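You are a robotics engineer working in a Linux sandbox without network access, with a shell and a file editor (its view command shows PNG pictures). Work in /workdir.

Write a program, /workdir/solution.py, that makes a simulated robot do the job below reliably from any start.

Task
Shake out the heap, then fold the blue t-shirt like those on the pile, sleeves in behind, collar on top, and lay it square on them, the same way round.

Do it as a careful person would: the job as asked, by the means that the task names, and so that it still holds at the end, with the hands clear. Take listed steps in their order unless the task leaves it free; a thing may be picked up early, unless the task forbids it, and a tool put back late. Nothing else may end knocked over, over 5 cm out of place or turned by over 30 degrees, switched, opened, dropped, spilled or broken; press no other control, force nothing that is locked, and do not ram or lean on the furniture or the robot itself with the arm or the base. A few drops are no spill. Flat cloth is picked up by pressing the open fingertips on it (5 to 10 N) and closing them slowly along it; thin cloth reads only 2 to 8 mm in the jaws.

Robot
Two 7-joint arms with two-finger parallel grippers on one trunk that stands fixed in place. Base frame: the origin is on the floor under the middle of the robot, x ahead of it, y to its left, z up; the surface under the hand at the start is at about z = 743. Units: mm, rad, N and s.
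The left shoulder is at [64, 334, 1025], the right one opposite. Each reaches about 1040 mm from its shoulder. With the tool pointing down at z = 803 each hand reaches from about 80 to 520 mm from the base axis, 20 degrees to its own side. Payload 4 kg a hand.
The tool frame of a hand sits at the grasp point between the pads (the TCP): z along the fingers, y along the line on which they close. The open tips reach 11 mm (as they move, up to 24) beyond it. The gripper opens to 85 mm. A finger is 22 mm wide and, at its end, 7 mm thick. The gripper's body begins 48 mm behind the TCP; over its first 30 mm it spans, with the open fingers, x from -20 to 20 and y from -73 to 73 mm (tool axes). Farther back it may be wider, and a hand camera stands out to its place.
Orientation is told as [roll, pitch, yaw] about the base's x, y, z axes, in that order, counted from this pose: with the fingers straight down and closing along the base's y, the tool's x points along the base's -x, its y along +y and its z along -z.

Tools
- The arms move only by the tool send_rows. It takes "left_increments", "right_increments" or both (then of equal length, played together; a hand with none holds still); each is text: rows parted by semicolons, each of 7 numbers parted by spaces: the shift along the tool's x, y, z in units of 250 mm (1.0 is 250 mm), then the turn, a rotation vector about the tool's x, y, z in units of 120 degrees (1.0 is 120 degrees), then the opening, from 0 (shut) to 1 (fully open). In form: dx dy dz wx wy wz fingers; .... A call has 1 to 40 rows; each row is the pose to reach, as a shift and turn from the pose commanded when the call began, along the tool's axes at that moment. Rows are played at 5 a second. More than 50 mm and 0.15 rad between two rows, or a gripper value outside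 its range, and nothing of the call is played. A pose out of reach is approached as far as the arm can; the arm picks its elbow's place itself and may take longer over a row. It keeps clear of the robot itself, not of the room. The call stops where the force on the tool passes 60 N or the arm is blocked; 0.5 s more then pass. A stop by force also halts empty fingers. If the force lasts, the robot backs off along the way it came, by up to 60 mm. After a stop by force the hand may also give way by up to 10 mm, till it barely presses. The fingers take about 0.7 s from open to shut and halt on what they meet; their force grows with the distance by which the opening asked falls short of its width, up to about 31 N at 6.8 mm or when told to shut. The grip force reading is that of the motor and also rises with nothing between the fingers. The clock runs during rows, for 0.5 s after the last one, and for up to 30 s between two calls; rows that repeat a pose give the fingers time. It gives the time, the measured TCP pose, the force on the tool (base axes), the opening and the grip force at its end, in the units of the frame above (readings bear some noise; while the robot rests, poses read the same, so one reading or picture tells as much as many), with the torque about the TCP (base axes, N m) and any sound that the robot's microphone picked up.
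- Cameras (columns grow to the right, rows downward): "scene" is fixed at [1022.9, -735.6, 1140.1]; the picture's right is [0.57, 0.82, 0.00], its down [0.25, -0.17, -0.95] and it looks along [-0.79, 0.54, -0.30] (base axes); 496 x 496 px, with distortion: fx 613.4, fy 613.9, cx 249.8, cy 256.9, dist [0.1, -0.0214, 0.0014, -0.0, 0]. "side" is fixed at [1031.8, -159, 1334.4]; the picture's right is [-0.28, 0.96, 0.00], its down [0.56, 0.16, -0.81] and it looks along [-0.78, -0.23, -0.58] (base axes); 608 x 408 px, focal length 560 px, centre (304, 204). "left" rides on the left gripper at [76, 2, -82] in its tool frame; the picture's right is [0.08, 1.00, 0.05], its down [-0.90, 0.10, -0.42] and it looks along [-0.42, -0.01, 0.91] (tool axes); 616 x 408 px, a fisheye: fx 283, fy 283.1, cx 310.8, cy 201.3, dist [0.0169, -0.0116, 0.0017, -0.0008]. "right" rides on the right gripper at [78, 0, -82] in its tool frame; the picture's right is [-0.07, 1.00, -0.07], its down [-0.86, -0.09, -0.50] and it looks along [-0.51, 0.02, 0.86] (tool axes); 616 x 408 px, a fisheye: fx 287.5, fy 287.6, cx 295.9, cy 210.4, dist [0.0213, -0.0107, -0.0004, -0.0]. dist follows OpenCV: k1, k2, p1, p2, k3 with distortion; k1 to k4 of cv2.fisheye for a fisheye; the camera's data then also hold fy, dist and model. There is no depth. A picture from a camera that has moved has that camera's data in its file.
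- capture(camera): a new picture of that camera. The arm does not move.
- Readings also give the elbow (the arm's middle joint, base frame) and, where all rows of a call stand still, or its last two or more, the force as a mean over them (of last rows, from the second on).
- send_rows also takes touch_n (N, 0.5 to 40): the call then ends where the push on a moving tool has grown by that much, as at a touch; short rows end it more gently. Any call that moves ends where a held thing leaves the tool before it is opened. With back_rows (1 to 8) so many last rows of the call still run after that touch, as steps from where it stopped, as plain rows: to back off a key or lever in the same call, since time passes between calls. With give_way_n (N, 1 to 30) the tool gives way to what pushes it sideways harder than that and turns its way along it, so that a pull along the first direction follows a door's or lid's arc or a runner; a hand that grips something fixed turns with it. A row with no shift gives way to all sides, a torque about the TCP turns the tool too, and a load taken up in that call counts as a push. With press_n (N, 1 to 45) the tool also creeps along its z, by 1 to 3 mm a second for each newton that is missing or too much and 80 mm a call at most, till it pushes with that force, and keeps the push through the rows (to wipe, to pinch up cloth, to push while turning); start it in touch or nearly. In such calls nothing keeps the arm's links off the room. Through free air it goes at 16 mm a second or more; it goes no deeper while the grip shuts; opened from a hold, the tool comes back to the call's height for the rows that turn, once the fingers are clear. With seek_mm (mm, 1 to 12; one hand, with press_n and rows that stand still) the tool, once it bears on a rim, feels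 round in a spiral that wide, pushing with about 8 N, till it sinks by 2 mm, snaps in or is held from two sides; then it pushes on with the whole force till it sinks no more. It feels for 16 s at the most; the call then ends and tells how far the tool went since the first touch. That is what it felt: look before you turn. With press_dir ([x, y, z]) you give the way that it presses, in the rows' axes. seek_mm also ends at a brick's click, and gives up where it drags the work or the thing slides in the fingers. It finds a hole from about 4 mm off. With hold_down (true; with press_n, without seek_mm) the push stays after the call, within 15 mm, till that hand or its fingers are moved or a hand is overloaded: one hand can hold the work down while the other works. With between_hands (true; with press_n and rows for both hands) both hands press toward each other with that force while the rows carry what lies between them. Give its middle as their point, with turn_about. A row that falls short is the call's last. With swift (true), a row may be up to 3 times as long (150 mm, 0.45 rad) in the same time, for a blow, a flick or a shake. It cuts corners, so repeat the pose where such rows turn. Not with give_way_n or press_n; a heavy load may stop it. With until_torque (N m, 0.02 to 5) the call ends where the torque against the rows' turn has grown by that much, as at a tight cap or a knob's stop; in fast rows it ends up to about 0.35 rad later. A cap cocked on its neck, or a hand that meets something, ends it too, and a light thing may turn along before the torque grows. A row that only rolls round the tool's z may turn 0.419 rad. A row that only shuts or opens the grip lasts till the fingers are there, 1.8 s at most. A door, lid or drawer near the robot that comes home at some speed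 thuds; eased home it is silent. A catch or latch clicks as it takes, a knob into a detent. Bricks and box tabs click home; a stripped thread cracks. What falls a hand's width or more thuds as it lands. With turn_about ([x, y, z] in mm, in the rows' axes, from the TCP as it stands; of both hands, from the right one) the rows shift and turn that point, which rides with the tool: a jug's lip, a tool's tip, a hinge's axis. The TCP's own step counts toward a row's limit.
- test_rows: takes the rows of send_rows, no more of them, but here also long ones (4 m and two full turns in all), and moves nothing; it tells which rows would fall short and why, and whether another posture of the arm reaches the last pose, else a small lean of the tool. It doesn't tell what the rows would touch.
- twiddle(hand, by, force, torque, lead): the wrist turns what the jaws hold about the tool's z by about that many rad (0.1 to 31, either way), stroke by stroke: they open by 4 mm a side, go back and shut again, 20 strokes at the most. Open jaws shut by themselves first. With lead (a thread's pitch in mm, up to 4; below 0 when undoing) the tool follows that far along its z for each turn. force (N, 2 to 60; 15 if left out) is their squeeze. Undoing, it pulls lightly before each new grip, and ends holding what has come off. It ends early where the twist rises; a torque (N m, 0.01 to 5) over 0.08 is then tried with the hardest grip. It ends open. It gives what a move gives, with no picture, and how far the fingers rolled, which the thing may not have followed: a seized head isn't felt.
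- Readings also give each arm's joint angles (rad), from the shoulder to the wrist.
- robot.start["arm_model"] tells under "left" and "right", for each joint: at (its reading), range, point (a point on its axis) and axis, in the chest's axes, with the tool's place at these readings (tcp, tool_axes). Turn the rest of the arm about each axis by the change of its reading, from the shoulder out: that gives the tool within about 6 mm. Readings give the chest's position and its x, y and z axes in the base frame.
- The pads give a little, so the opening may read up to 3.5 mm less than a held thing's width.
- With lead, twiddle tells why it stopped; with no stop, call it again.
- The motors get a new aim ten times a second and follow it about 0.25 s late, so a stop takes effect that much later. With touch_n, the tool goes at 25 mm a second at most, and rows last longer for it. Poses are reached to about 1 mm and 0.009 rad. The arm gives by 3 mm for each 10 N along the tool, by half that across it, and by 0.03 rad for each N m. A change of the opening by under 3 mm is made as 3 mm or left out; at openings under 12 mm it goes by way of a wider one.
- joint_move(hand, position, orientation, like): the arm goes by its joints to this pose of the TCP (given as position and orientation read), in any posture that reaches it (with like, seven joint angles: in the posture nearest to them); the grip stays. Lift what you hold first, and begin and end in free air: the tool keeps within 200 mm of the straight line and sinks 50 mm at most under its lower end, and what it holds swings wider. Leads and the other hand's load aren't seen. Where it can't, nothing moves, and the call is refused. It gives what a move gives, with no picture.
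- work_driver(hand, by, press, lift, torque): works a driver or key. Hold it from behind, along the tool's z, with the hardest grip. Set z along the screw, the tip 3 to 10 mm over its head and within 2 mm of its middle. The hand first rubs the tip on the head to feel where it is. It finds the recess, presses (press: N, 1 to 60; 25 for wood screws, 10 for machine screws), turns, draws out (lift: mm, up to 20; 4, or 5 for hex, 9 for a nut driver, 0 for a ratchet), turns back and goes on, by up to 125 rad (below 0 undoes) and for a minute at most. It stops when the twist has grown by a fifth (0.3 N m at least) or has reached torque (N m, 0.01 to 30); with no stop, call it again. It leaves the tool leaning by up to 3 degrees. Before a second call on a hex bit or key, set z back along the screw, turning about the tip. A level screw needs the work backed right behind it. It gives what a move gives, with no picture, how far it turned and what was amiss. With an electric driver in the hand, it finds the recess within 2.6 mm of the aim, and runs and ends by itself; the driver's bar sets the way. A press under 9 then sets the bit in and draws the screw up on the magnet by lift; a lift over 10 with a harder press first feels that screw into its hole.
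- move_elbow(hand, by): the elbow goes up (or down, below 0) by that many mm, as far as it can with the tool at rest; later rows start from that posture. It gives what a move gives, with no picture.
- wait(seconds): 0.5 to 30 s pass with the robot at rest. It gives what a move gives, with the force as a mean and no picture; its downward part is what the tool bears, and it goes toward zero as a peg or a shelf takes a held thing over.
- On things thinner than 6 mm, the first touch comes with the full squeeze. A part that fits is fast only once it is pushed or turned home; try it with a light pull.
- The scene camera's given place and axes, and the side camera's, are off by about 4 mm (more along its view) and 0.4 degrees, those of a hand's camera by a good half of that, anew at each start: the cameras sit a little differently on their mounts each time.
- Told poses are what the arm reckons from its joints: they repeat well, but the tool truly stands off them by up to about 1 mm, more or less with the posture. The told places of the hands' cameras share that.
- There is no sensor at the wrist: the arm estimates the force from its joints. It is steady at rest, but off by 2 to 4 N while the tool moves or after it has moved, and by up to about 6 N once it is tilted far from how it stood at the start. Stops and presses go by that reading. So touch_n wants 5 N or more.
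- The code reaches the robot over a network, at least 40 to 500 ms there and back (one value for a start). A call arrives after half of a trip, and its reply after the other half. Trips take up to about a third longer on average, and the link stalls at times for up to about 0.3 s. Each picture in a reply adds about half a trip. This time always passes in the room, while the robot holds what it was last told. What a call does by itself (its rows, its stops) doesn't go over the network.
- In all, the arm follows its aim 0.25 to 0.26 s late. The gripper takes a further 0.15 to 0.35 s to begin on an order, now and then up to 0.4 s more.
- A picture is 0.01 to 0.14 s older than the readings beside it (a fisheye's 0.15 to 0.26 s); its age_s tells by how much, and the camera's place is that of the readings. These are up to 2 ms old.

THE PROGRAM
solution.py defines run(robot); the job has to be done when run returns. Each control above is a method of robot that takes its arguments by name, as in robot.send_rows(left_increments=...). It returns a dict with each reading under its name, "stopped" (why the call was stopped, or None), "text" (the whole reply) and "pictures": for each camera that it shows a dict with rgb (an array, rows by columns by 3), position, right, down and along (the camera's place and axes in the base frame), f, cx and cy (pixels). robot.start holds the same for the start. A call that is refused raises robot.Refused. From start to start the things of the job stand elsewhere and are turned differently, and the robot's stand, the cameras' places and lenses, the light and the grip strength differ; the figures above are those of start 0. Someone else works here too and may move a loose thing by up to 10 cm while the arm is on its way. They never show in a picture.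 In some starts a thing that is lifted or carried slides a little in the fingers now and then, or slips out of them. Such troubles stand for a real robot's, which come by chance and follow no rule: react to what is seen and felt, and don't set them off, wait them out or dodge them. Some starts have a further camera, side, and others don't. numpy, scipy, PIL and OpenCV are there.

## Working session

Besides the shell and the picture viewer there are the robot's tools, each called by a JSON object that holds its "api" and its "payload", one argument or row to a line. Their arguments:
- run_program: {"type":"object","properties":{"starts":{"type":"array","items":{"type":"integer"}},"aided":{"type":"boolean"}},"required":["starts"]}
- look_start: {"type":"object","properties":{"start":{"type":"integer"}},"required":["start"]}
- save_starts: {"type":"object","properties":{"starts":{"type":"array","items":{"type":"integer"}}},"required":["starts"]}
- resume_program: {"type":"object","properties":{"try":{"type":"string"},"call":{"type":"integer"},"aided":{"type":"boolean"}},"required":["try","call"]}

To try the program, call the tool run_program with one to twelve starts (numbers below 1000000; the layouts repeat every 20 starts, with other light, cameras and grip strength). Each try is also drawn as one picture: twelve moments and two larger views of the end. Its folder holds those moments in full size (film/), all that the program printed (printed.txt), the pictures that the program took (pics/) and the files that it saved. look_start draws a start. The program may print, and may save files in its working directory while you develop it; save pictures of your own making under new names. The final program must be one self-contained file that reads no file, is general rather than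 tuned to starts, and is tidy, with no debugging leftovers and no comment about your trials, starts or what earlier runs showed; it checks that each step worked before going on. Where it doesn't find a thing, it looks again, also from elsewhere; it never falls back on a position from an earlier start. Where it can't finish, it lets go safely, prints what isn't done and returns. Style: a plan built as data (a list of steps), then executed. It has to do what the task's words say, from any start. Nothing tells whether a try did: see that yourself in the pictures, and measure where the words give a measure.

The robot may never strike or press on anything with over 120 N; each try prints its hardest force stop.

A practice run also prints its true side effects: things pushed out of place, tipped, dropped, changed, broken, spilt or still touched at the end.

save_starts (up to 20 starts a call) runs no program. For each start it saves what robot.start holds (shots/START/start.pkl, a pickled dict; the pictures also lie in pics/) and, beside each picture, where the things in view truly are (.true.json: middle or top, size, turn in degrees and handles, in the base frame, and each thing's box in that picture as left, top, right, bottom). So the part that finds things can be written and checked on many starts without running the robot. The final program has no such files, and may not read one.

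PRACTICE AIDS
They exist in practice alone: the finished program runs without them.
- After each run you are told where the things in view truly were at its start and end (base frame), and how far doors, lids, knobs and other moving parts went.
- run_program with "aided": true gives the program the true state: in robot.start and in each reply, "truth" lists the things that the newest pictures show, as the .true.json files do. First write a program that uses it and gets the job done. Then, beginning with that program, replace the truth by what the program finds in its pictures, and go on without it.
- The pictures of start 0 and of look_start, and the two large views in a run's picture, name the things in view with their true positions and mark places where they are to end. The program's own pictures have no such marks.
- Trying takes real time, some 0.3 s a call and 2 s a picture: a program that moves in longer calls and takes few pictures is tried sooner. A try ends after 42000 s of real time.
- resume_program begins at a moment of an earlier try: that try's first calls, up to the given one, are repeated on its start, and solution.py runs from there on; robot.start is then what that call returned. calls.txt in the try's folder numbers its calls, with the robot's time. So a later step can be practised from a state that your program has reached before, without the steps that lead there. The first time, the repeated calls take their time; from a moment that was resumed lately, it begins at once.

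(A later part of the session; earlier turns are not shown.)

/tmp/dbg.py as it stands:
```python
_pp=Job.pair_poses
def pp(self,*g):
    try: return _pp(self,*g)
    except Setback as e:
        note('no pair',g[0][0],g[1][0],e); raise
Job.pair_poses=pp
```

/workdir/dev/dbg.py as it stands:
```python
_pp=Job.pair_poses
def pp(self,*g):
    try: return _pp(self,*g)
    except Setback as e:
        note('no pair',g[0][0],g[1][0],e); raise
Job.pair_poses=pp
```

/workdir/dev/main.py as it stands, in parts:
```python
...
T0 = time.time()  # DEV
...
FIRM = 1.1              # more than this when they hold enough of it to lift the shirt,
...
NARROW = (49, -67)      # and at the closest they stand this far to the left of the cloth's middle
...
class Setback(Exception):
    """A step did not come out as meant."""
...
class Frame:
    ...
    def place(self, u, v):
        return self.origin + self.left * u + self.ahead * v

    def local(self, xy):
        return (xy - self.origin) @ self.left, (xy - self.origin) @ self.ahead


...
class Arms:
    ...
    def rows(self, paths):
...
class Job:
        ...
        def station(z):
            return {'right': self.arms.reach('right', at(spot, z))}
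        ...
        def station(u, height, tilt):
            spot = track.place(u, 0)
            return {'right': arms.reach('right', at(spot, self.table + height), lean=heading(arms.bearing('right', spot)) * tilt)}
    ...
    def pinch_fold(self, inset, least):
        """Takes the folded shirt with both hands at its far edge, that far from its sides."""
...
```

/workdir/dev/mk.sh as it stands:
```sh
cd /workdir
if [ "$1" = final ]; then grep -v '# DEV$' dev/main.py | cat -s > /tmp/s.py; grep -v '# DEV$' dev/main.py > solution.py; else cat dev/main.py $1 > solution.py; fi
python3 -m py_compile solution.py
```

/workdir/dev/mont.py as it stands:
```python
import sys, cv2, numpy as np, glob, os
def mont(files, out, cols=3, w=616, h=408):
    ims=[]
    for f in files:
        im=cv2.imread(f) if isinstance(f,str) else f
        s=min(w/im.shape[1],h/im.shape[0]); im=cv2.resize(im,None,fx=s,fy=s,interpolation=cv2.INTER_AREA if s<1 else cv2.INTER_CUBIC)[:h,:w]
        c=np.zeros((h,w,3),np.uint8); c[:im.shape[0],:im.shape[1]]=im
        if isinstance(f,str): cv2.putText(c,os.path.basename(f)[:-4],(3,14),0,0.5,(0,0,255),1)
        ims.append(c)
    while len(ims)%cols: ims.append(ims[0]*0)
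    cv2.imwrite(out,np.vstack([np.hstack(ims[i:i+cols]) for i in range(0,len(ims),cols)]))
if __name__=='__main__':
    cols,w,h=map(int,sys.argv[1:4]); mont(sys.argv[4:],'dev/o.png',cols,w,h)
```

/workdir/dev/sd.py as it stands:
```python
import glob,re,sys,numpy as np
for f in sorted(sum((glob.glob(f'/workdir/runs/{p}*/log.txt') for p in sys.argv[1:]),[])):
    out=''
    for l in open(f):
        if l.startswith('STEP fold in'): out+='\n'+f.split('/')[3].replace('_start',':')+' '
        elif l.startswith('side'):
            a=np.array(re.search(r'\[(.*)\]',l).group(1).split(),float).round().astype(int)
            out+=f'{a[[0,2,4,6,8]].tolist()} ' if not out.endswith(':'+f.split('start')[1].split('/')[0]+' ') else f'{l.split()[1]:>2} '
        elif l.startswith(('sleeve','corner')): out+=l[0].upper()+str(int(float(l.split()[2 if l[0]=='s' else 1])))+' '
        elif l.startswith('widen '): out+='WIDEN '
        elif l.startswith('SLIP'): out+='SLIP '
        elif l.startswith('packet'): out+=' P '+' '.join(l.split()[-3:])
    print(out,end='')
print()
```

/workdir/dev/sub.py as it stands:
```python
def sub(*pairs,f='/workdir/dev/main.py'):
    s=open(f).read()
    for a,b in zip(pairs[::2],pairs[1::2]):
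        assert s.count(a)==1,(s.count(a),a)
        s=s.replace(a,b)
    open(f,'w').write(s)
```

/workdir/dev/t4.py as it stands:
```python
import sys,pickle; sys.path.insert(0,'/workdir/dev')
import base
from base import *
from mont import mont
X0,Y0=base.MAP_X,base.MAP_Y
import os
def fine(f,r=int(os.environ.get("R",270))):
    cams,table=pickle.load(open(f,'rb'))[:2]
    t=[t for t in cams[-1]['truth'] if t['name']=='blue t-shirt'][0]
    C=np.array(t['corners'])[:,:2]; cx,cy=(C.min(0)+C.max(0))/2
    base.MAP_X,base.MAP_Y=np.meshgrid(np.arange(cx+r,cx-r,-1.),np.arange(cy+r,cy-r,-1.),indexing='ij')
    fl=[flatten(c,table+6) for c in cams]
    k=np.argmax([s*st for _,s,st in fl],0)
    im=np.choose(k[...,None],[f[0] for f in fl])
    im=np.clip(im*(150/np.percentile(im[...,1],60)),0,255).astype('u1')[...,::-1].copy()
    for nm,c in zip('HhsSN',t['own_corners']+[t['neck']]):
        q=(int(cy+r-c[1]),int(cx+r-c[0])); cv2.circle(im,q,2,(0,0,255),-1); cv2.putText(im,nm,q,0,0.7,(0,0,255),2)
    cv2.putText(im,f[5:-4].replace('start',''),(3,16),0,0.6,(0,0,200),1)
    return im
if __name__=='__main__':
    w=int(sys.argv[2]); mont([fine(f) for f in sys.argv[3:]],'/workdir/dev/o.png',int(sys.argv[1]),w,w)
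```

View /workdir/dev/o.png

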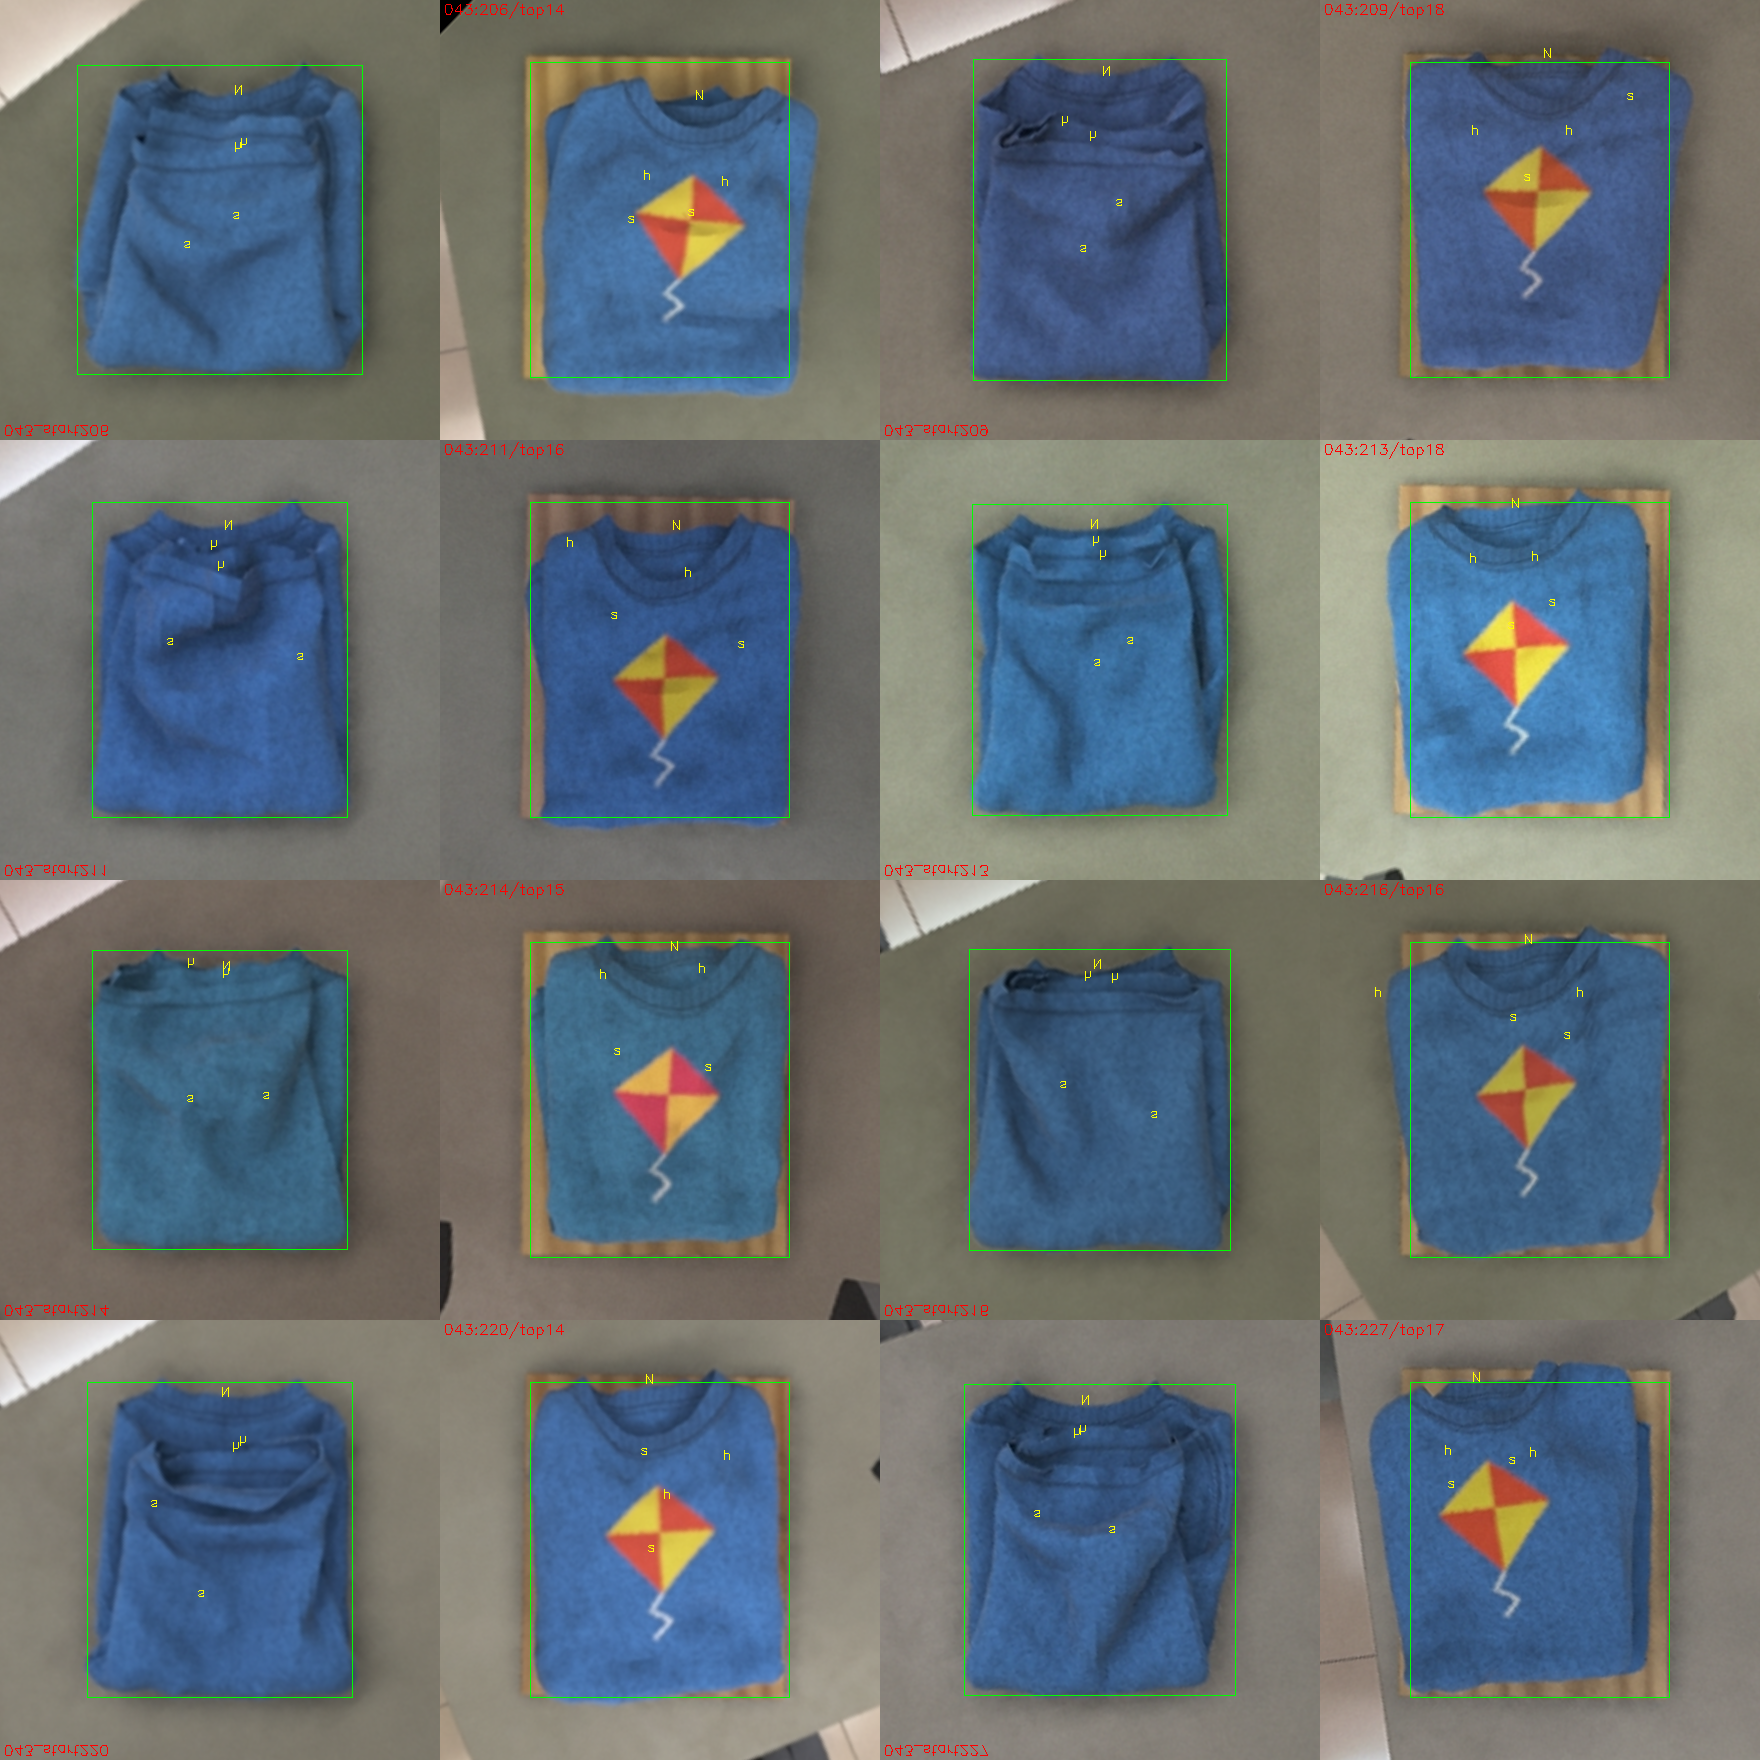

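```bash
cd /workdir; cat > dev/off.py <<'EOF'
import glob,re,sys,numpy as np
num=lambda l:[float(x) for x in re.findall(r'-?\d+\.?\d*',l)]
R=[]
for f in sorted(sum((glob.glob(f'/workdir/runs/{p}*/log.txt') for p in sys.argv[1:]),[])):
    L=open(f).read().split('\n')
    for i,l in enumerate(L):
        if l.startswith('packet'): pk=num(l)
        if l.startswith('pile'): pl=num(l)
        if l.startswith('grips'): g=num(l); pile=pl; rows=[x for x in L[i:i+14] if len(re.findall(r' w\d\.',x))==2]
        if l.startswith('motif'):
            mo=num(l); oh=num([x for x in L[i:] if x.startswith('overhang')][0])
            if len(oh)==6: oh=[oh[0],oh[2],oh[1],oh[3]]
            P=lambda x:[np.array(eval(a))[:2] for a in re.findall(r'[lr](\[[^]]*\])',x)]
            W=lambda x:[float(a) for a in re.findall(r' w([\d.]+)',x)]
            a=np.radians(pile[2]); left=np.array([-np.sin(a),np.cos(a)])
            hc=(np.mean(P(rows[-1]),0)-pile[:2])@left
            print(f.split('/')[3].replace('_start',':'),f'W{pk[3]:.0f} L{pk[4]:.0f} sq{pk[5]:.2f} g{g[0]:.0f},{g[1]:.0f} skew{g[2]:5.1f} pdir{pile[2]:4.0f} hands{hc:5.1f} | rel box{mo[2]-hc:5.1f} motif{mo[0]-hc:6.1f} rim{(oh[0]-oh[2])/2-hc:5.1f} rot{mo[4]:5.1f} v{mo[3]:5.1f}|',W(rows[0]),W(rows[1]),oh)
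EOF
python3 dev/off.py 041 043
```

```text
041:188 W176 L224 sq0.91 g66,-67 skew -3.4 pdir  15 hands  5.8 | rel box  2.4 motif  -3.9 rim -8.4 rot -6.6 v  9.1| [4.4, 7.5] [3.9, 7.3] [22.4, 24.0, 27.6, 2.0]
041:189 W192 L215 sq0.90 g77,-75 skew  1.4 pdir   7 hands -1.6 | rel box  9.3 motif  -3.0 rim  8.6 rot -7.4 v 11.0| [5.3, 8.4] [4.2, 7.6] [36.6, 26.3, 22.7, 2.5]
041:190 W191 L221 sq0.89 g75,-73 skew -0.7 pdir  -7 hands  2.4 | rel box -3.7 motif   2.1 rim -4.5 rot -1.2 v  6.5| [6.7, 8.1] [6.3, 6.3] [7.2, 17.0, 11.4, 0.5]
041:195 W188 L218 sq0.89 g75,-72 skew  2.1 pdir  17 hands -3.0 | rel box -2.0 motif  -8.3 rim -1.4 rot -0.2 v  6.3| [6.3, 6.9] [6.0, 6.3] [4.1, 17.2, 12.9, 1.0]
041:197 W178 L219 sq0.94 g67,-67 skew -0.9 pdir  -3 hands  1.9 | rel box -0.8 motif   2.6 rim -0.6 rot  0.3 v  2.0| [6.9, 7.2] [6.0, 6.9] [5.9, 11.5, 3.3, 3.6]
041:198 W187 L218 sq0.89 g72,-70 skew -1.8 pdir  20 hands  4.3 | rel box  0.7 motif   0.4 rim -1.8 rot -3.7 v -7.0| [7.0, 7.0] [6.3, 6.7] [15.8, 5.7, 10.8, 5.1]
041:202 W176 L220 sq0.92 g66,-65 skew -1.0 pdir  13 hands  1.6 | rel box  0.8 motif  -0.7 rim -0.5 rot -3.1 v -5.0| [7.3, 8.1] [6.8, 7.3] [3.8, 8.4, 1.6, 9.6]
041:203 W189 L210 sq0.90 g73,-76 skew -2.9 pdir  37 hands  3.3 | rel box  1.0 motif   2.9 rim  1.2 rot -0.8 v -0.5| [8.4, 8.1] [8.1, 7.5] [11.5, 7.5, 2.4, 3.7]
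041:204 W179 L216 sq0.92 g68,-67 skew -0.3 pdir  -3 hands  1.0 | rel box -9.8 motif -13.5 rim -6.3 rot -0.8 v -9.9| [8.4, 6.8] [8.0, 6.8] [0.7, 4.7, 11.3, 11.5]
041:205 W178 L214 sq0.94 g68,-68 skew  0.3 pdir  29 hands -0.4 | rel box  2.4 motif  11.9 rim  1.9 rot  0.1 v  6.2| [7.2, 6.8] [6.8, 5.3] [9.2, 16.2, 6.3, 1.4]
041:207 W182 L228 sq0.90 g69,-71 skew -5.3 pdir   0 hands  8.5 | rel box  6.1 motif   2.7 rim  2.6 rot  0.0 v  7.9| [4.3, 6.5] [3.6, 6.1] [26.0, 15.9, 3.8, 2.0]
043:206 W206 L221 sq0.88 g78,-82 skew  1.1 pdir -12 hands -3.2 | rel box -9.6 motif -16.8 rim-11.6 rot -2.1 v-10.9| [5.9, 8.1] [5.9, 7.3] [3.4, 6.9, 32.9, 21.5]
043:209 W182 L231 sq0.90 g70,-68 skew -0.7 pdir   6 hands  4.2 | rel box-11.3 motif  -3.7 rim-17.7 rot -1.6 v  9.2| [5.9, 6.5] [5.2, 5.2] [4.4, 25.3, 31.4, 2.2]
043:211 W183 L226 sq0.90 g71,-70 skew  0.8 pdir  -7 hands  0.3 | rel box -3.7 motif  -5.7 rim -2.7 rot -0.6 v -6.3| [6.5, 7.5] [6.0, 6.8] [9.5, 5.2, 14.4, 13.6]
043:213 W184 L223 sq0.88 g70,-65 skew -3.2 pdir   8 hands  9.3 | rel box -1.7 motif   5.3 rim -0.7 rot  5.0 v  3.4| [5.9, 6.8] [5.6, 5.2] [19.5, 18.1, 2.3, 4.3]
043:214 W184 L215 sq0.93 g68,-70 skew  0.2 pdir  34 hands  0.4 | rel box -1.1 motif  -6.0 rim -1.3 rot -0.7 v  7.3| [7.4, 7.0] [4.7, 6.2] [7.2, 18.8, 8.9, 1.7]
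043:216 W189 L217 sq0.88 g74,-74 skew -0.9 pdir -24 hands  3.0 | rel box -3.0 motif   4.8 rim  3.3 rot  3.2 v  4.3| [6.1, 6.7] [4.0, 6.4] [24.7, 23.3, 12.0, 4.0]
043:220 W191 L227 sq0.89 g74,-74 skew  2.1 pdir -20 hands -2.3 | rel box  4.0 motif   0.8 rim  4.2 rot  1.4 v  1.3| [8.3, 7.6] [7.6, 6.8] [5.3, 22.0, 1.6, 12.2]
043:227 W194 L223 sq0.90 g75,-62 skew -2.6 pdir   0 hands 10.0 | rel box  3.7 motif  18.8 rim  6.4 rot  4.1 v 10.7| [7.1, 6.1] [6.8, 6.1] [36.0, 26.5, 3.3, 2.6]
```

```bash
cd /workdir; grep -B7 -A1 "^SETBACK" runs/043_start208/log.txt | cut -c1-220; R=330 python3 dev/t4.py 5 360 runs/043_start208/map0[69].pkl runs/043_start219/map0[5-9].pkl runs/043_start219/map10.pkl runs/043_start212/map0[78].pkl
```

```text
room [ 355.  -460.1] 875.94 22.46
  214 R1920 l[337, -476, 807] e1 F2.1 w50.0 J0.1,1.0,-0.2 r[448, -634, 809] e0 F0.6 w50.0 J0.6,0.9,-0.7 
  elbows 0.09 0.13 None
  219 R1940 l[337, -476, 772] e1 F0.6 w50.0 J0.1,0.9,-0.2 r[448, -634, 774] e1 F-0.2 w50.0 J0.1,0.7,-1.0 
  221 R2001 l[337, -476, 737] e4 F5.5 w0.0 J0.1,0.9,-0.2 r[448, -634, 739] e5 F10.8 w5.5 J0.1,0.7,-1.0 
  224 R2061 l[337, -476, 737] e4 F6.0 w50.7 J0.1,0.9,-0.2 r[448, -634, 739] e4 F6.8 w50.7 J0.1,0.7,-1.0 
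  225 R2092 l[337, -476, 807] e4 F0.2 w50.3 J0.1,1.0,-0.2 r[448, -634, 809] e1 F1.9 w50.3 J0.1,0.8,-1.0 
SETBACK the fingers missed the cloth
  229 R2095 l[490, -416, 907] e2 F0.0 w45.5 J0.0,1.0,0.1 
--
room [ 355.  -457.2] 863.96 26.55
  351 R3030 l[441, -405, 807] e0 F0.0 w38.5 J0.2,1.1,-0.5 r[683, -377, 809] e1 F-0.3 w38.1 J-0.2,1.2,0.1 
  elbows 0.21 -0.22 None
  354 R3033 l[441, -405, 772] e1 F-0.1 w38.5 J0.2,1.1,-0.5 r[683, -377, 774] e1 F-0.2 w38.1 J-0.2,1.1,0.1 
  358 R3100 l[441, -405, 737] e6 F5.1 w0.0 J0.2,1.0,-0.6 r[683, -377, 739] e5 F8.1 w3.0 J-0.2,1.0,0.1 
  360 R3151 l[441, -405, 737] e5 F4.5 w38.5 J0.2,1.0,-0.5 r[683, -377, 739] e4 F5.6 w38.5 J-0.2,1.0,0.1 
  361 R3170 l[441, -405, 807] e1 F0.6 w37.7 J0.2,1.1,-0.5 r[683, -377, 809] e1 F-0.9 w37.7 J-0.2,1.1,0.1 
SETBACK the fingers missed the cloth
  365 R3174 l[490, -345, 907] e1 F0.8 w44.8 J0.2,1.1,-0.4 
```

View /workdir/dev/o.png

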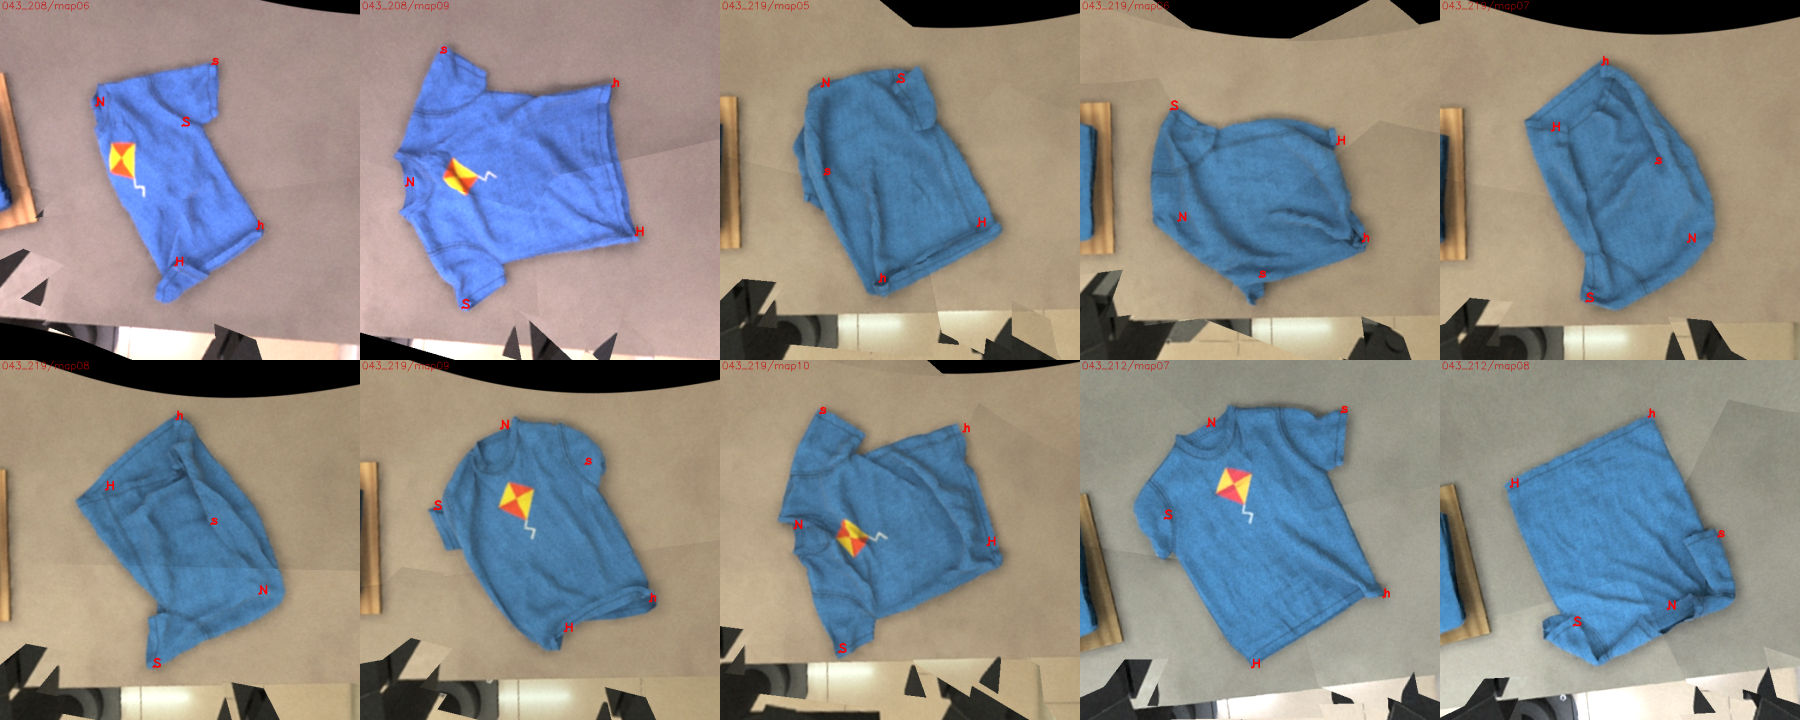

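```bash
cd /workdir; python3 - <<'EOF'
import glob,re,numpy as np
S={}
for f in sorted(glob.glob('runs/03[689]*/log.txt')+glob.glob('runs/04[013]*/log.txt')):
    step='';table=None; per=[]
    for l in open(f):
        if l.startswith('STEP'): step=l[5:16]
        if l.startswith('table'): table=float(l.split()[1])
        for h,p,e,F,w in re.findall(r'([lr])(\[[^]]*\]) e(\d+) F([-\d.]+) w([\d.]+)',l):
            if table and eval(p)[2]<table and float(w)<14: S.setdefault((step,h),[]).append((float(F),float(w)))
for k,v in S.items():
    v=np.array(v); print(k,len(v),'F',np.percentile(v[:,0],[5,25,50,75,95]).round(1),'w',np.percentile(v[:,1],[5,25,50,75,95]).round(1),'miss',v[v[:,1]<1.1,0])
EOF
python3 dev/sd.py 041 043 | tail -50 | cut -c1-200; grep -n -A12 "def stack" dev/main_040.py | cut -c1-180
```

```text
('shake out t', 'r') 88 F [ 3.3  6.2  7.7  9.1 11.3] w [0.  5.2 6.  6.7 7.6] miss [4.2 4.1 4.5 3.3 7.9 3.4 1.3 2.  4.4 3.5 1.7 1.4]
('spread the ', 'l') 606 F [2.7 4.2 5.3 6.3 8.2] w [2.  2.7 3.5 4.3 6.1] miss [2.9 4.5 7.1 4.5 5.5 5.1]
('spread the ', 'r') 629 F [ 3.2  5.   6.4  8.5 12.3] w [2.7 3.5 4.1 5.1 7.4] miss []
('fold in the', 'r') 284 F [ 4.1  5.4  7.3 11.4 14.9] w [2.  2.4 3.4 4.8 6.5] miss [7.4]
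('fold the he', 'l') 74 F [3.2 4.9 5.8 6.5 8.1] w [0.9 2.8 4.1 5.2 6.8] miss [6.4 6.9 6.  7. ]
('fold the he', 'r') 74 F [4.5 5.9 6.8 7.8 9.1] w [2.  3.3 4.4 5.3 6.7] miss []
('lay it on t', 'l') 50 F [ 6.3  7.7  8.6  9.4 10.6] w [5.2 6.7 7.2 7.8 8.5] miss []
('lay it on t', 'r') 50 F [11.8 12.7 13.8 15.  17.5] w [6.5 7.  7.6 8.1 8.9] miss []
('take it by ', 'l') 8 F [ 6.1  6.9  7.5  8.8 10. ] w [5.9 5.9 6.3 7.2 8. ] miss []
('take it by ', 'r') 8 F [11.1 12.5 13.  14.4 15.4] w [6.2 6.6 6.9 7.5 7.9] miss []

041:188 -1 S82 [142, 133, 105, 96, 84] C69 [69, 74, 80, 86, 86] 
041:188  1 S135 [137, 119, 98, 91, 90] C63 [69, 74, 81, 84, 93]  P 175.71 223.92 0.91
041:189 -1 S126 [90, 89, 88, 84, 87] WIDEN [70, 86, 92, 89, 90] 
041:189  1 S127 [107, 102, 97, 93, 92] WIDEN [69, 82, 89, 93, 94]  P 192.39 215.20 0.90
041:190 -1 S84 [150, 125, 100, 102, 90] C76 [73, 80, 88, 92, 93] 
041:190  1 S142 [146, 126, 108, 98, 91] C64 [81, 87, 88, 89, 91]  P 191.22 221.23 0.89
041:195 -1 S115 [123, 114, 106, 97, 93] WIDEN [63, 69, 82, 88, 92] 
041:195  1 S137 [111, 101, 92, 83, 87] WIDEN [79, 86, 94, 91, 89]  P 188.35 218.01 0.89
041:197 -1 S93 [152, 139, 106, 89, 97] C80 [60, 74, 83, 88, 96] 
041:197  1 S149 [92, 91, 87, 86, 85] WIDEN [77, 84, 91, 90, 87]  P 177.72 218.66 0.94
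041:198 -1 S117 [101, 96, 93, 89, 85] WIDEN [58, 68, 78, 86, 89] 
041:198  1 S129 [128, 115, 101, 92, 90] WIDEN [74, 78, 85, 90, 94]  P 186.51 218.14 0.89
041:201 -1 S123 [90, 90, 89, 84, 85] WIDEN [58, 61, 76, 84, 87] 
041:201  1 S132 [159, 135, 113, 103, 98] C85 [74, 84, 92, 98, 104]  P 191.66 211.72 0.90
041:202 -1 S128 [96, 97, 96, 94, 94] WIDEN [54, 74, 87, 96, 100] 
041:202  1 S147 [138, 102, 80, 79, 80] C66 [63, 72, 79, 81, 88]  P 175.61 219.88 0.92
041:203 -1 S136 SLIP [156, 155, 153, 202, 206] S127 [103, 99, 94, 88, 88] WIDEN [58, 68, 84, 88, 90] 
041:203  1 S118 [149, 140, 119, 104, 92] C73 [76, 83, 86, 92, 93]  P 189.30 210.17 0.90
041:204 -1 S134 [108, 101, 97, 95, 97] WIDEN [60, 67, 85, 92, 100] 
041:204  1 S151 [131, 99, 85, 85, 84] C71 [68, 76, 82, 88, 89]  P 178.60 215.82 0.92
041:205 -1 S118 [127, 100, 84, 83, 85] C60 [72, 77, 80, 82, 84] 
041:205  1 S127 [138, 124, 112, 99, 96] C64 [73, 78, 84, 87, 92]  P 177.50 213.81 0.94
041:207 -1 S154 [103, 97, 93, 88, 92] WIDEN [63, 74, 85, 90, 92] 
041:207  1 S130 [173, 151, 123, 106, 95] C100 [78, 81, 84, 90, 98]  P 182.09 227.81 0.90
043:206 -1 S116 [153, 148, 137, 122, 107] C81 [68, 75, 88, 95, 102] 
043:206  1 S138 [135, 120, 106, 97, 88] C63 [48, 67, 79, 89, 94]  P 205.88 220.88 0.88
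043:209 -1 S106 [128, 126, 91, 89, 94] C73 [74, 84, 88, 89, 95] 
043:209  1 S118 [129, 113, 101, 91, 82] C57 SLIP [127, 118, 106, 92, 81] WIDEN [77, 79, 81, 82, 80]  P 182.07 231.37 0.90
043:211 -1 S155 [101, 94, 93, 91, 92] WIDEN [66, 77, 89, 94, 96] 
043:211  1 S150 [101, 93, 88, 86, 84] WIDEN [66, 78, 88, 89, 88]  P 183.23 226.40 0.90
043:213 -1 S147 [98, 91, 87, 85, 91] WIDEN [58, 66, 76, 86, 93] 
043:213  1 S115 [145, 130, 115, 106, 98] C73 [72, 75, 82, 83, 92]  P 184.06 222.81 0.88
043:214 -1 S117 [142, 107, 85, 87, 88] C69 [75, 80, 80, 85, 88] 
043:214  1 S118 [134, 107, 90, 85, 83] C78 [62, 74, 83, 92, 98]  P 183.53 214.53 0.93
043:216 -1 S149 [107, 99, 94, 92, 92] WIDEN [66, 75, 85, 90, 92] 
043:216  1 S143 [111, 104, 100, 93, 91] WIDEN [80, 90, 96, 95, 93]  P 189.47 216.85 0.88
043:220 -1 S93 [119, 112, 106, 97, 93] WIDEN [63, 70, 79, 87, 91] 
043:220  1 S151 [107, 97, 90, 81, 87] WIDEN [69, 80, 91, 91, 88]  P 190.92 227.21 0.89
043:227 -1 S110 [136, 131, 86, 85, 88] C85 [61, 73, 83, 86, 94] 
043:227  1 S116 [161, 149, 129, 115, 103] C88 [77, 80, 84, 88, 104]  P 194.08 223.49 0.90
1085:    def stack(self):
1086-        arms, packet = self.arms, self.packet
1087-        if not self.check_pile():
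1088-            raise Setback('the top of the pile is not bare')
1089-        # The leaning left hand gathers more cloth, so it starts nearer to the fold.
1090-        spots = [self.shirt.edge_point(packet.place(u, packet.length / 2), packet.ahead) - packet.ahead * inset
1091-                 for u, inset in zip(FOLD_GRIPS, (14, 18))]
1092-        arms.pinch(self.narrow_pair(spots, packet.ahead, 48.0), toward=-packet.ahead)
1093-        # Leaning a little more, it keeps the flap on its side shut.
1094-        pair, box = Pair(arms, min(np.linalg.norm(arms.pose['left'].lean) + 0.2, 0.95)), self.pile.box
1095-        track = Frame(box.place(np.mean(FOLD_GRIPS), 37 - box.length / 2), box.direction)
1096-
1097-        def station(v, height, gap=0.0):
```

```bash
cd /workdir/dev; cp main.py main_043.py; cat > /tmp/e.py <<'EOF'
from sub import sub
sub("PRESS = {'left': 4.0,","PRESS = {'left': 4.5,")
sub('TAPER = 15.0 ','TAPER = 13.0 ')
sub('line = self.pile.box.width / 2 - 1','line = self.pile.box.width / 2 - 3')
sub('if over.min() < -22:','if over.min() < -21:')
sub('elif 0 < side * u[corner] - line < 42 and','elif 0 < side * u[corner] - line < 44 and')
sub('elif side * u[corner] - line > 20:','elif side * u[corner] - line > 22:')
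sub('neck.place(np.mean(NARROW), 63)','neck.place(np.mean(NARROW), 55)')
sub('abs(packet.length - others.length - 9) > 16','abs(packet.length - others.length - 6) > 16')
sub('''    def pinch_fold(self, inset, least):
        """Takes the folded shirt with both hands at its far edge, that far from its sides."""
''','''    def pinch_fold(self, inset, least):
        """Takes the folded shirt with both hands at its far edge, about that far from its sides."""
''')
sub('''        # The leaning left hand gathers more cloth, so it starts nearer to the fold.
        spots = fold.place(max(left, NARROW[0]), -14), fold.place(min(right, NARROW[1]), -17)
''','''        # The left hand leans out over its side and gathers more cloth, so it stands farther in and nearer to the fold.
        spots = fold.place(max(left - 6, NARROW[0]), -15), fold.place(min(right, NARROW[1]), -18)
        self.fold_middle = fold.place((left + right) / 2, 0)
''')
sub('self.body = self.packet = None','self.body = self.packet = self.fold_middle = None')
sub('for inset in (21, 27):','for inset in (22, 28):')
sub('self.pinch_fold(24, FIRM)','self.pinch_fold(25, FIRM)')
sub('''        arms, packet = self.arms, self.packet
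        # Leaning''','''        arms = self.arms
        # Leaning''')
sub('box.place(-fold.local(packet.origin)[0], 33 - box.length / 2)','box.place(-fold.local(self.fold_middle)[0], 37 - box.length / 2)')
sub('station(228, 234), station(228, 171)','station(226, 230), station(226, 167)')
sub('station(184, 160), station(21, 34)','station(181, 156), station(21, 34)')
sub('not -7 < ahead < 40','not -leeway < ahead < 40')
sub("if time.time() - T0 > 3900: raise Setback('time')  # DEV","if time.time() - T0 > 4300: raise Setback('time')  # DEV")
EOF
PYTHONPATH=. python3 /tmp/e.py; cd ..; sh dev/mk.sh dev/dbg.py; timeout 550 python3 dev/fake.py 11 8; grep -h -A8 "^STEP shake" runs/04[013]*/log.txt | grep -E " w0\.[0-9] " | head -5; grep -h "^SETBACK" runs/03[689]*/log.txt runs/04*/log.txt | sort | uniq -c
```

```text
11 The shirt lies folded on the pile.
8 The shirt lies folded on the pile.
      2 SETBACK a place is out of reach
     12 SETBACK a side is not folded straight
      1 SETBACK it found no way there; nothing moved
      8 SETBACK the fingers missed the cloth
     12 SETBACK the folded shirt is not the size of the others
      4 SETBACK the shirt is not in the fingers
     30 SETBACK the shirt sticks out over the pile
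      4 SETBACK time
```

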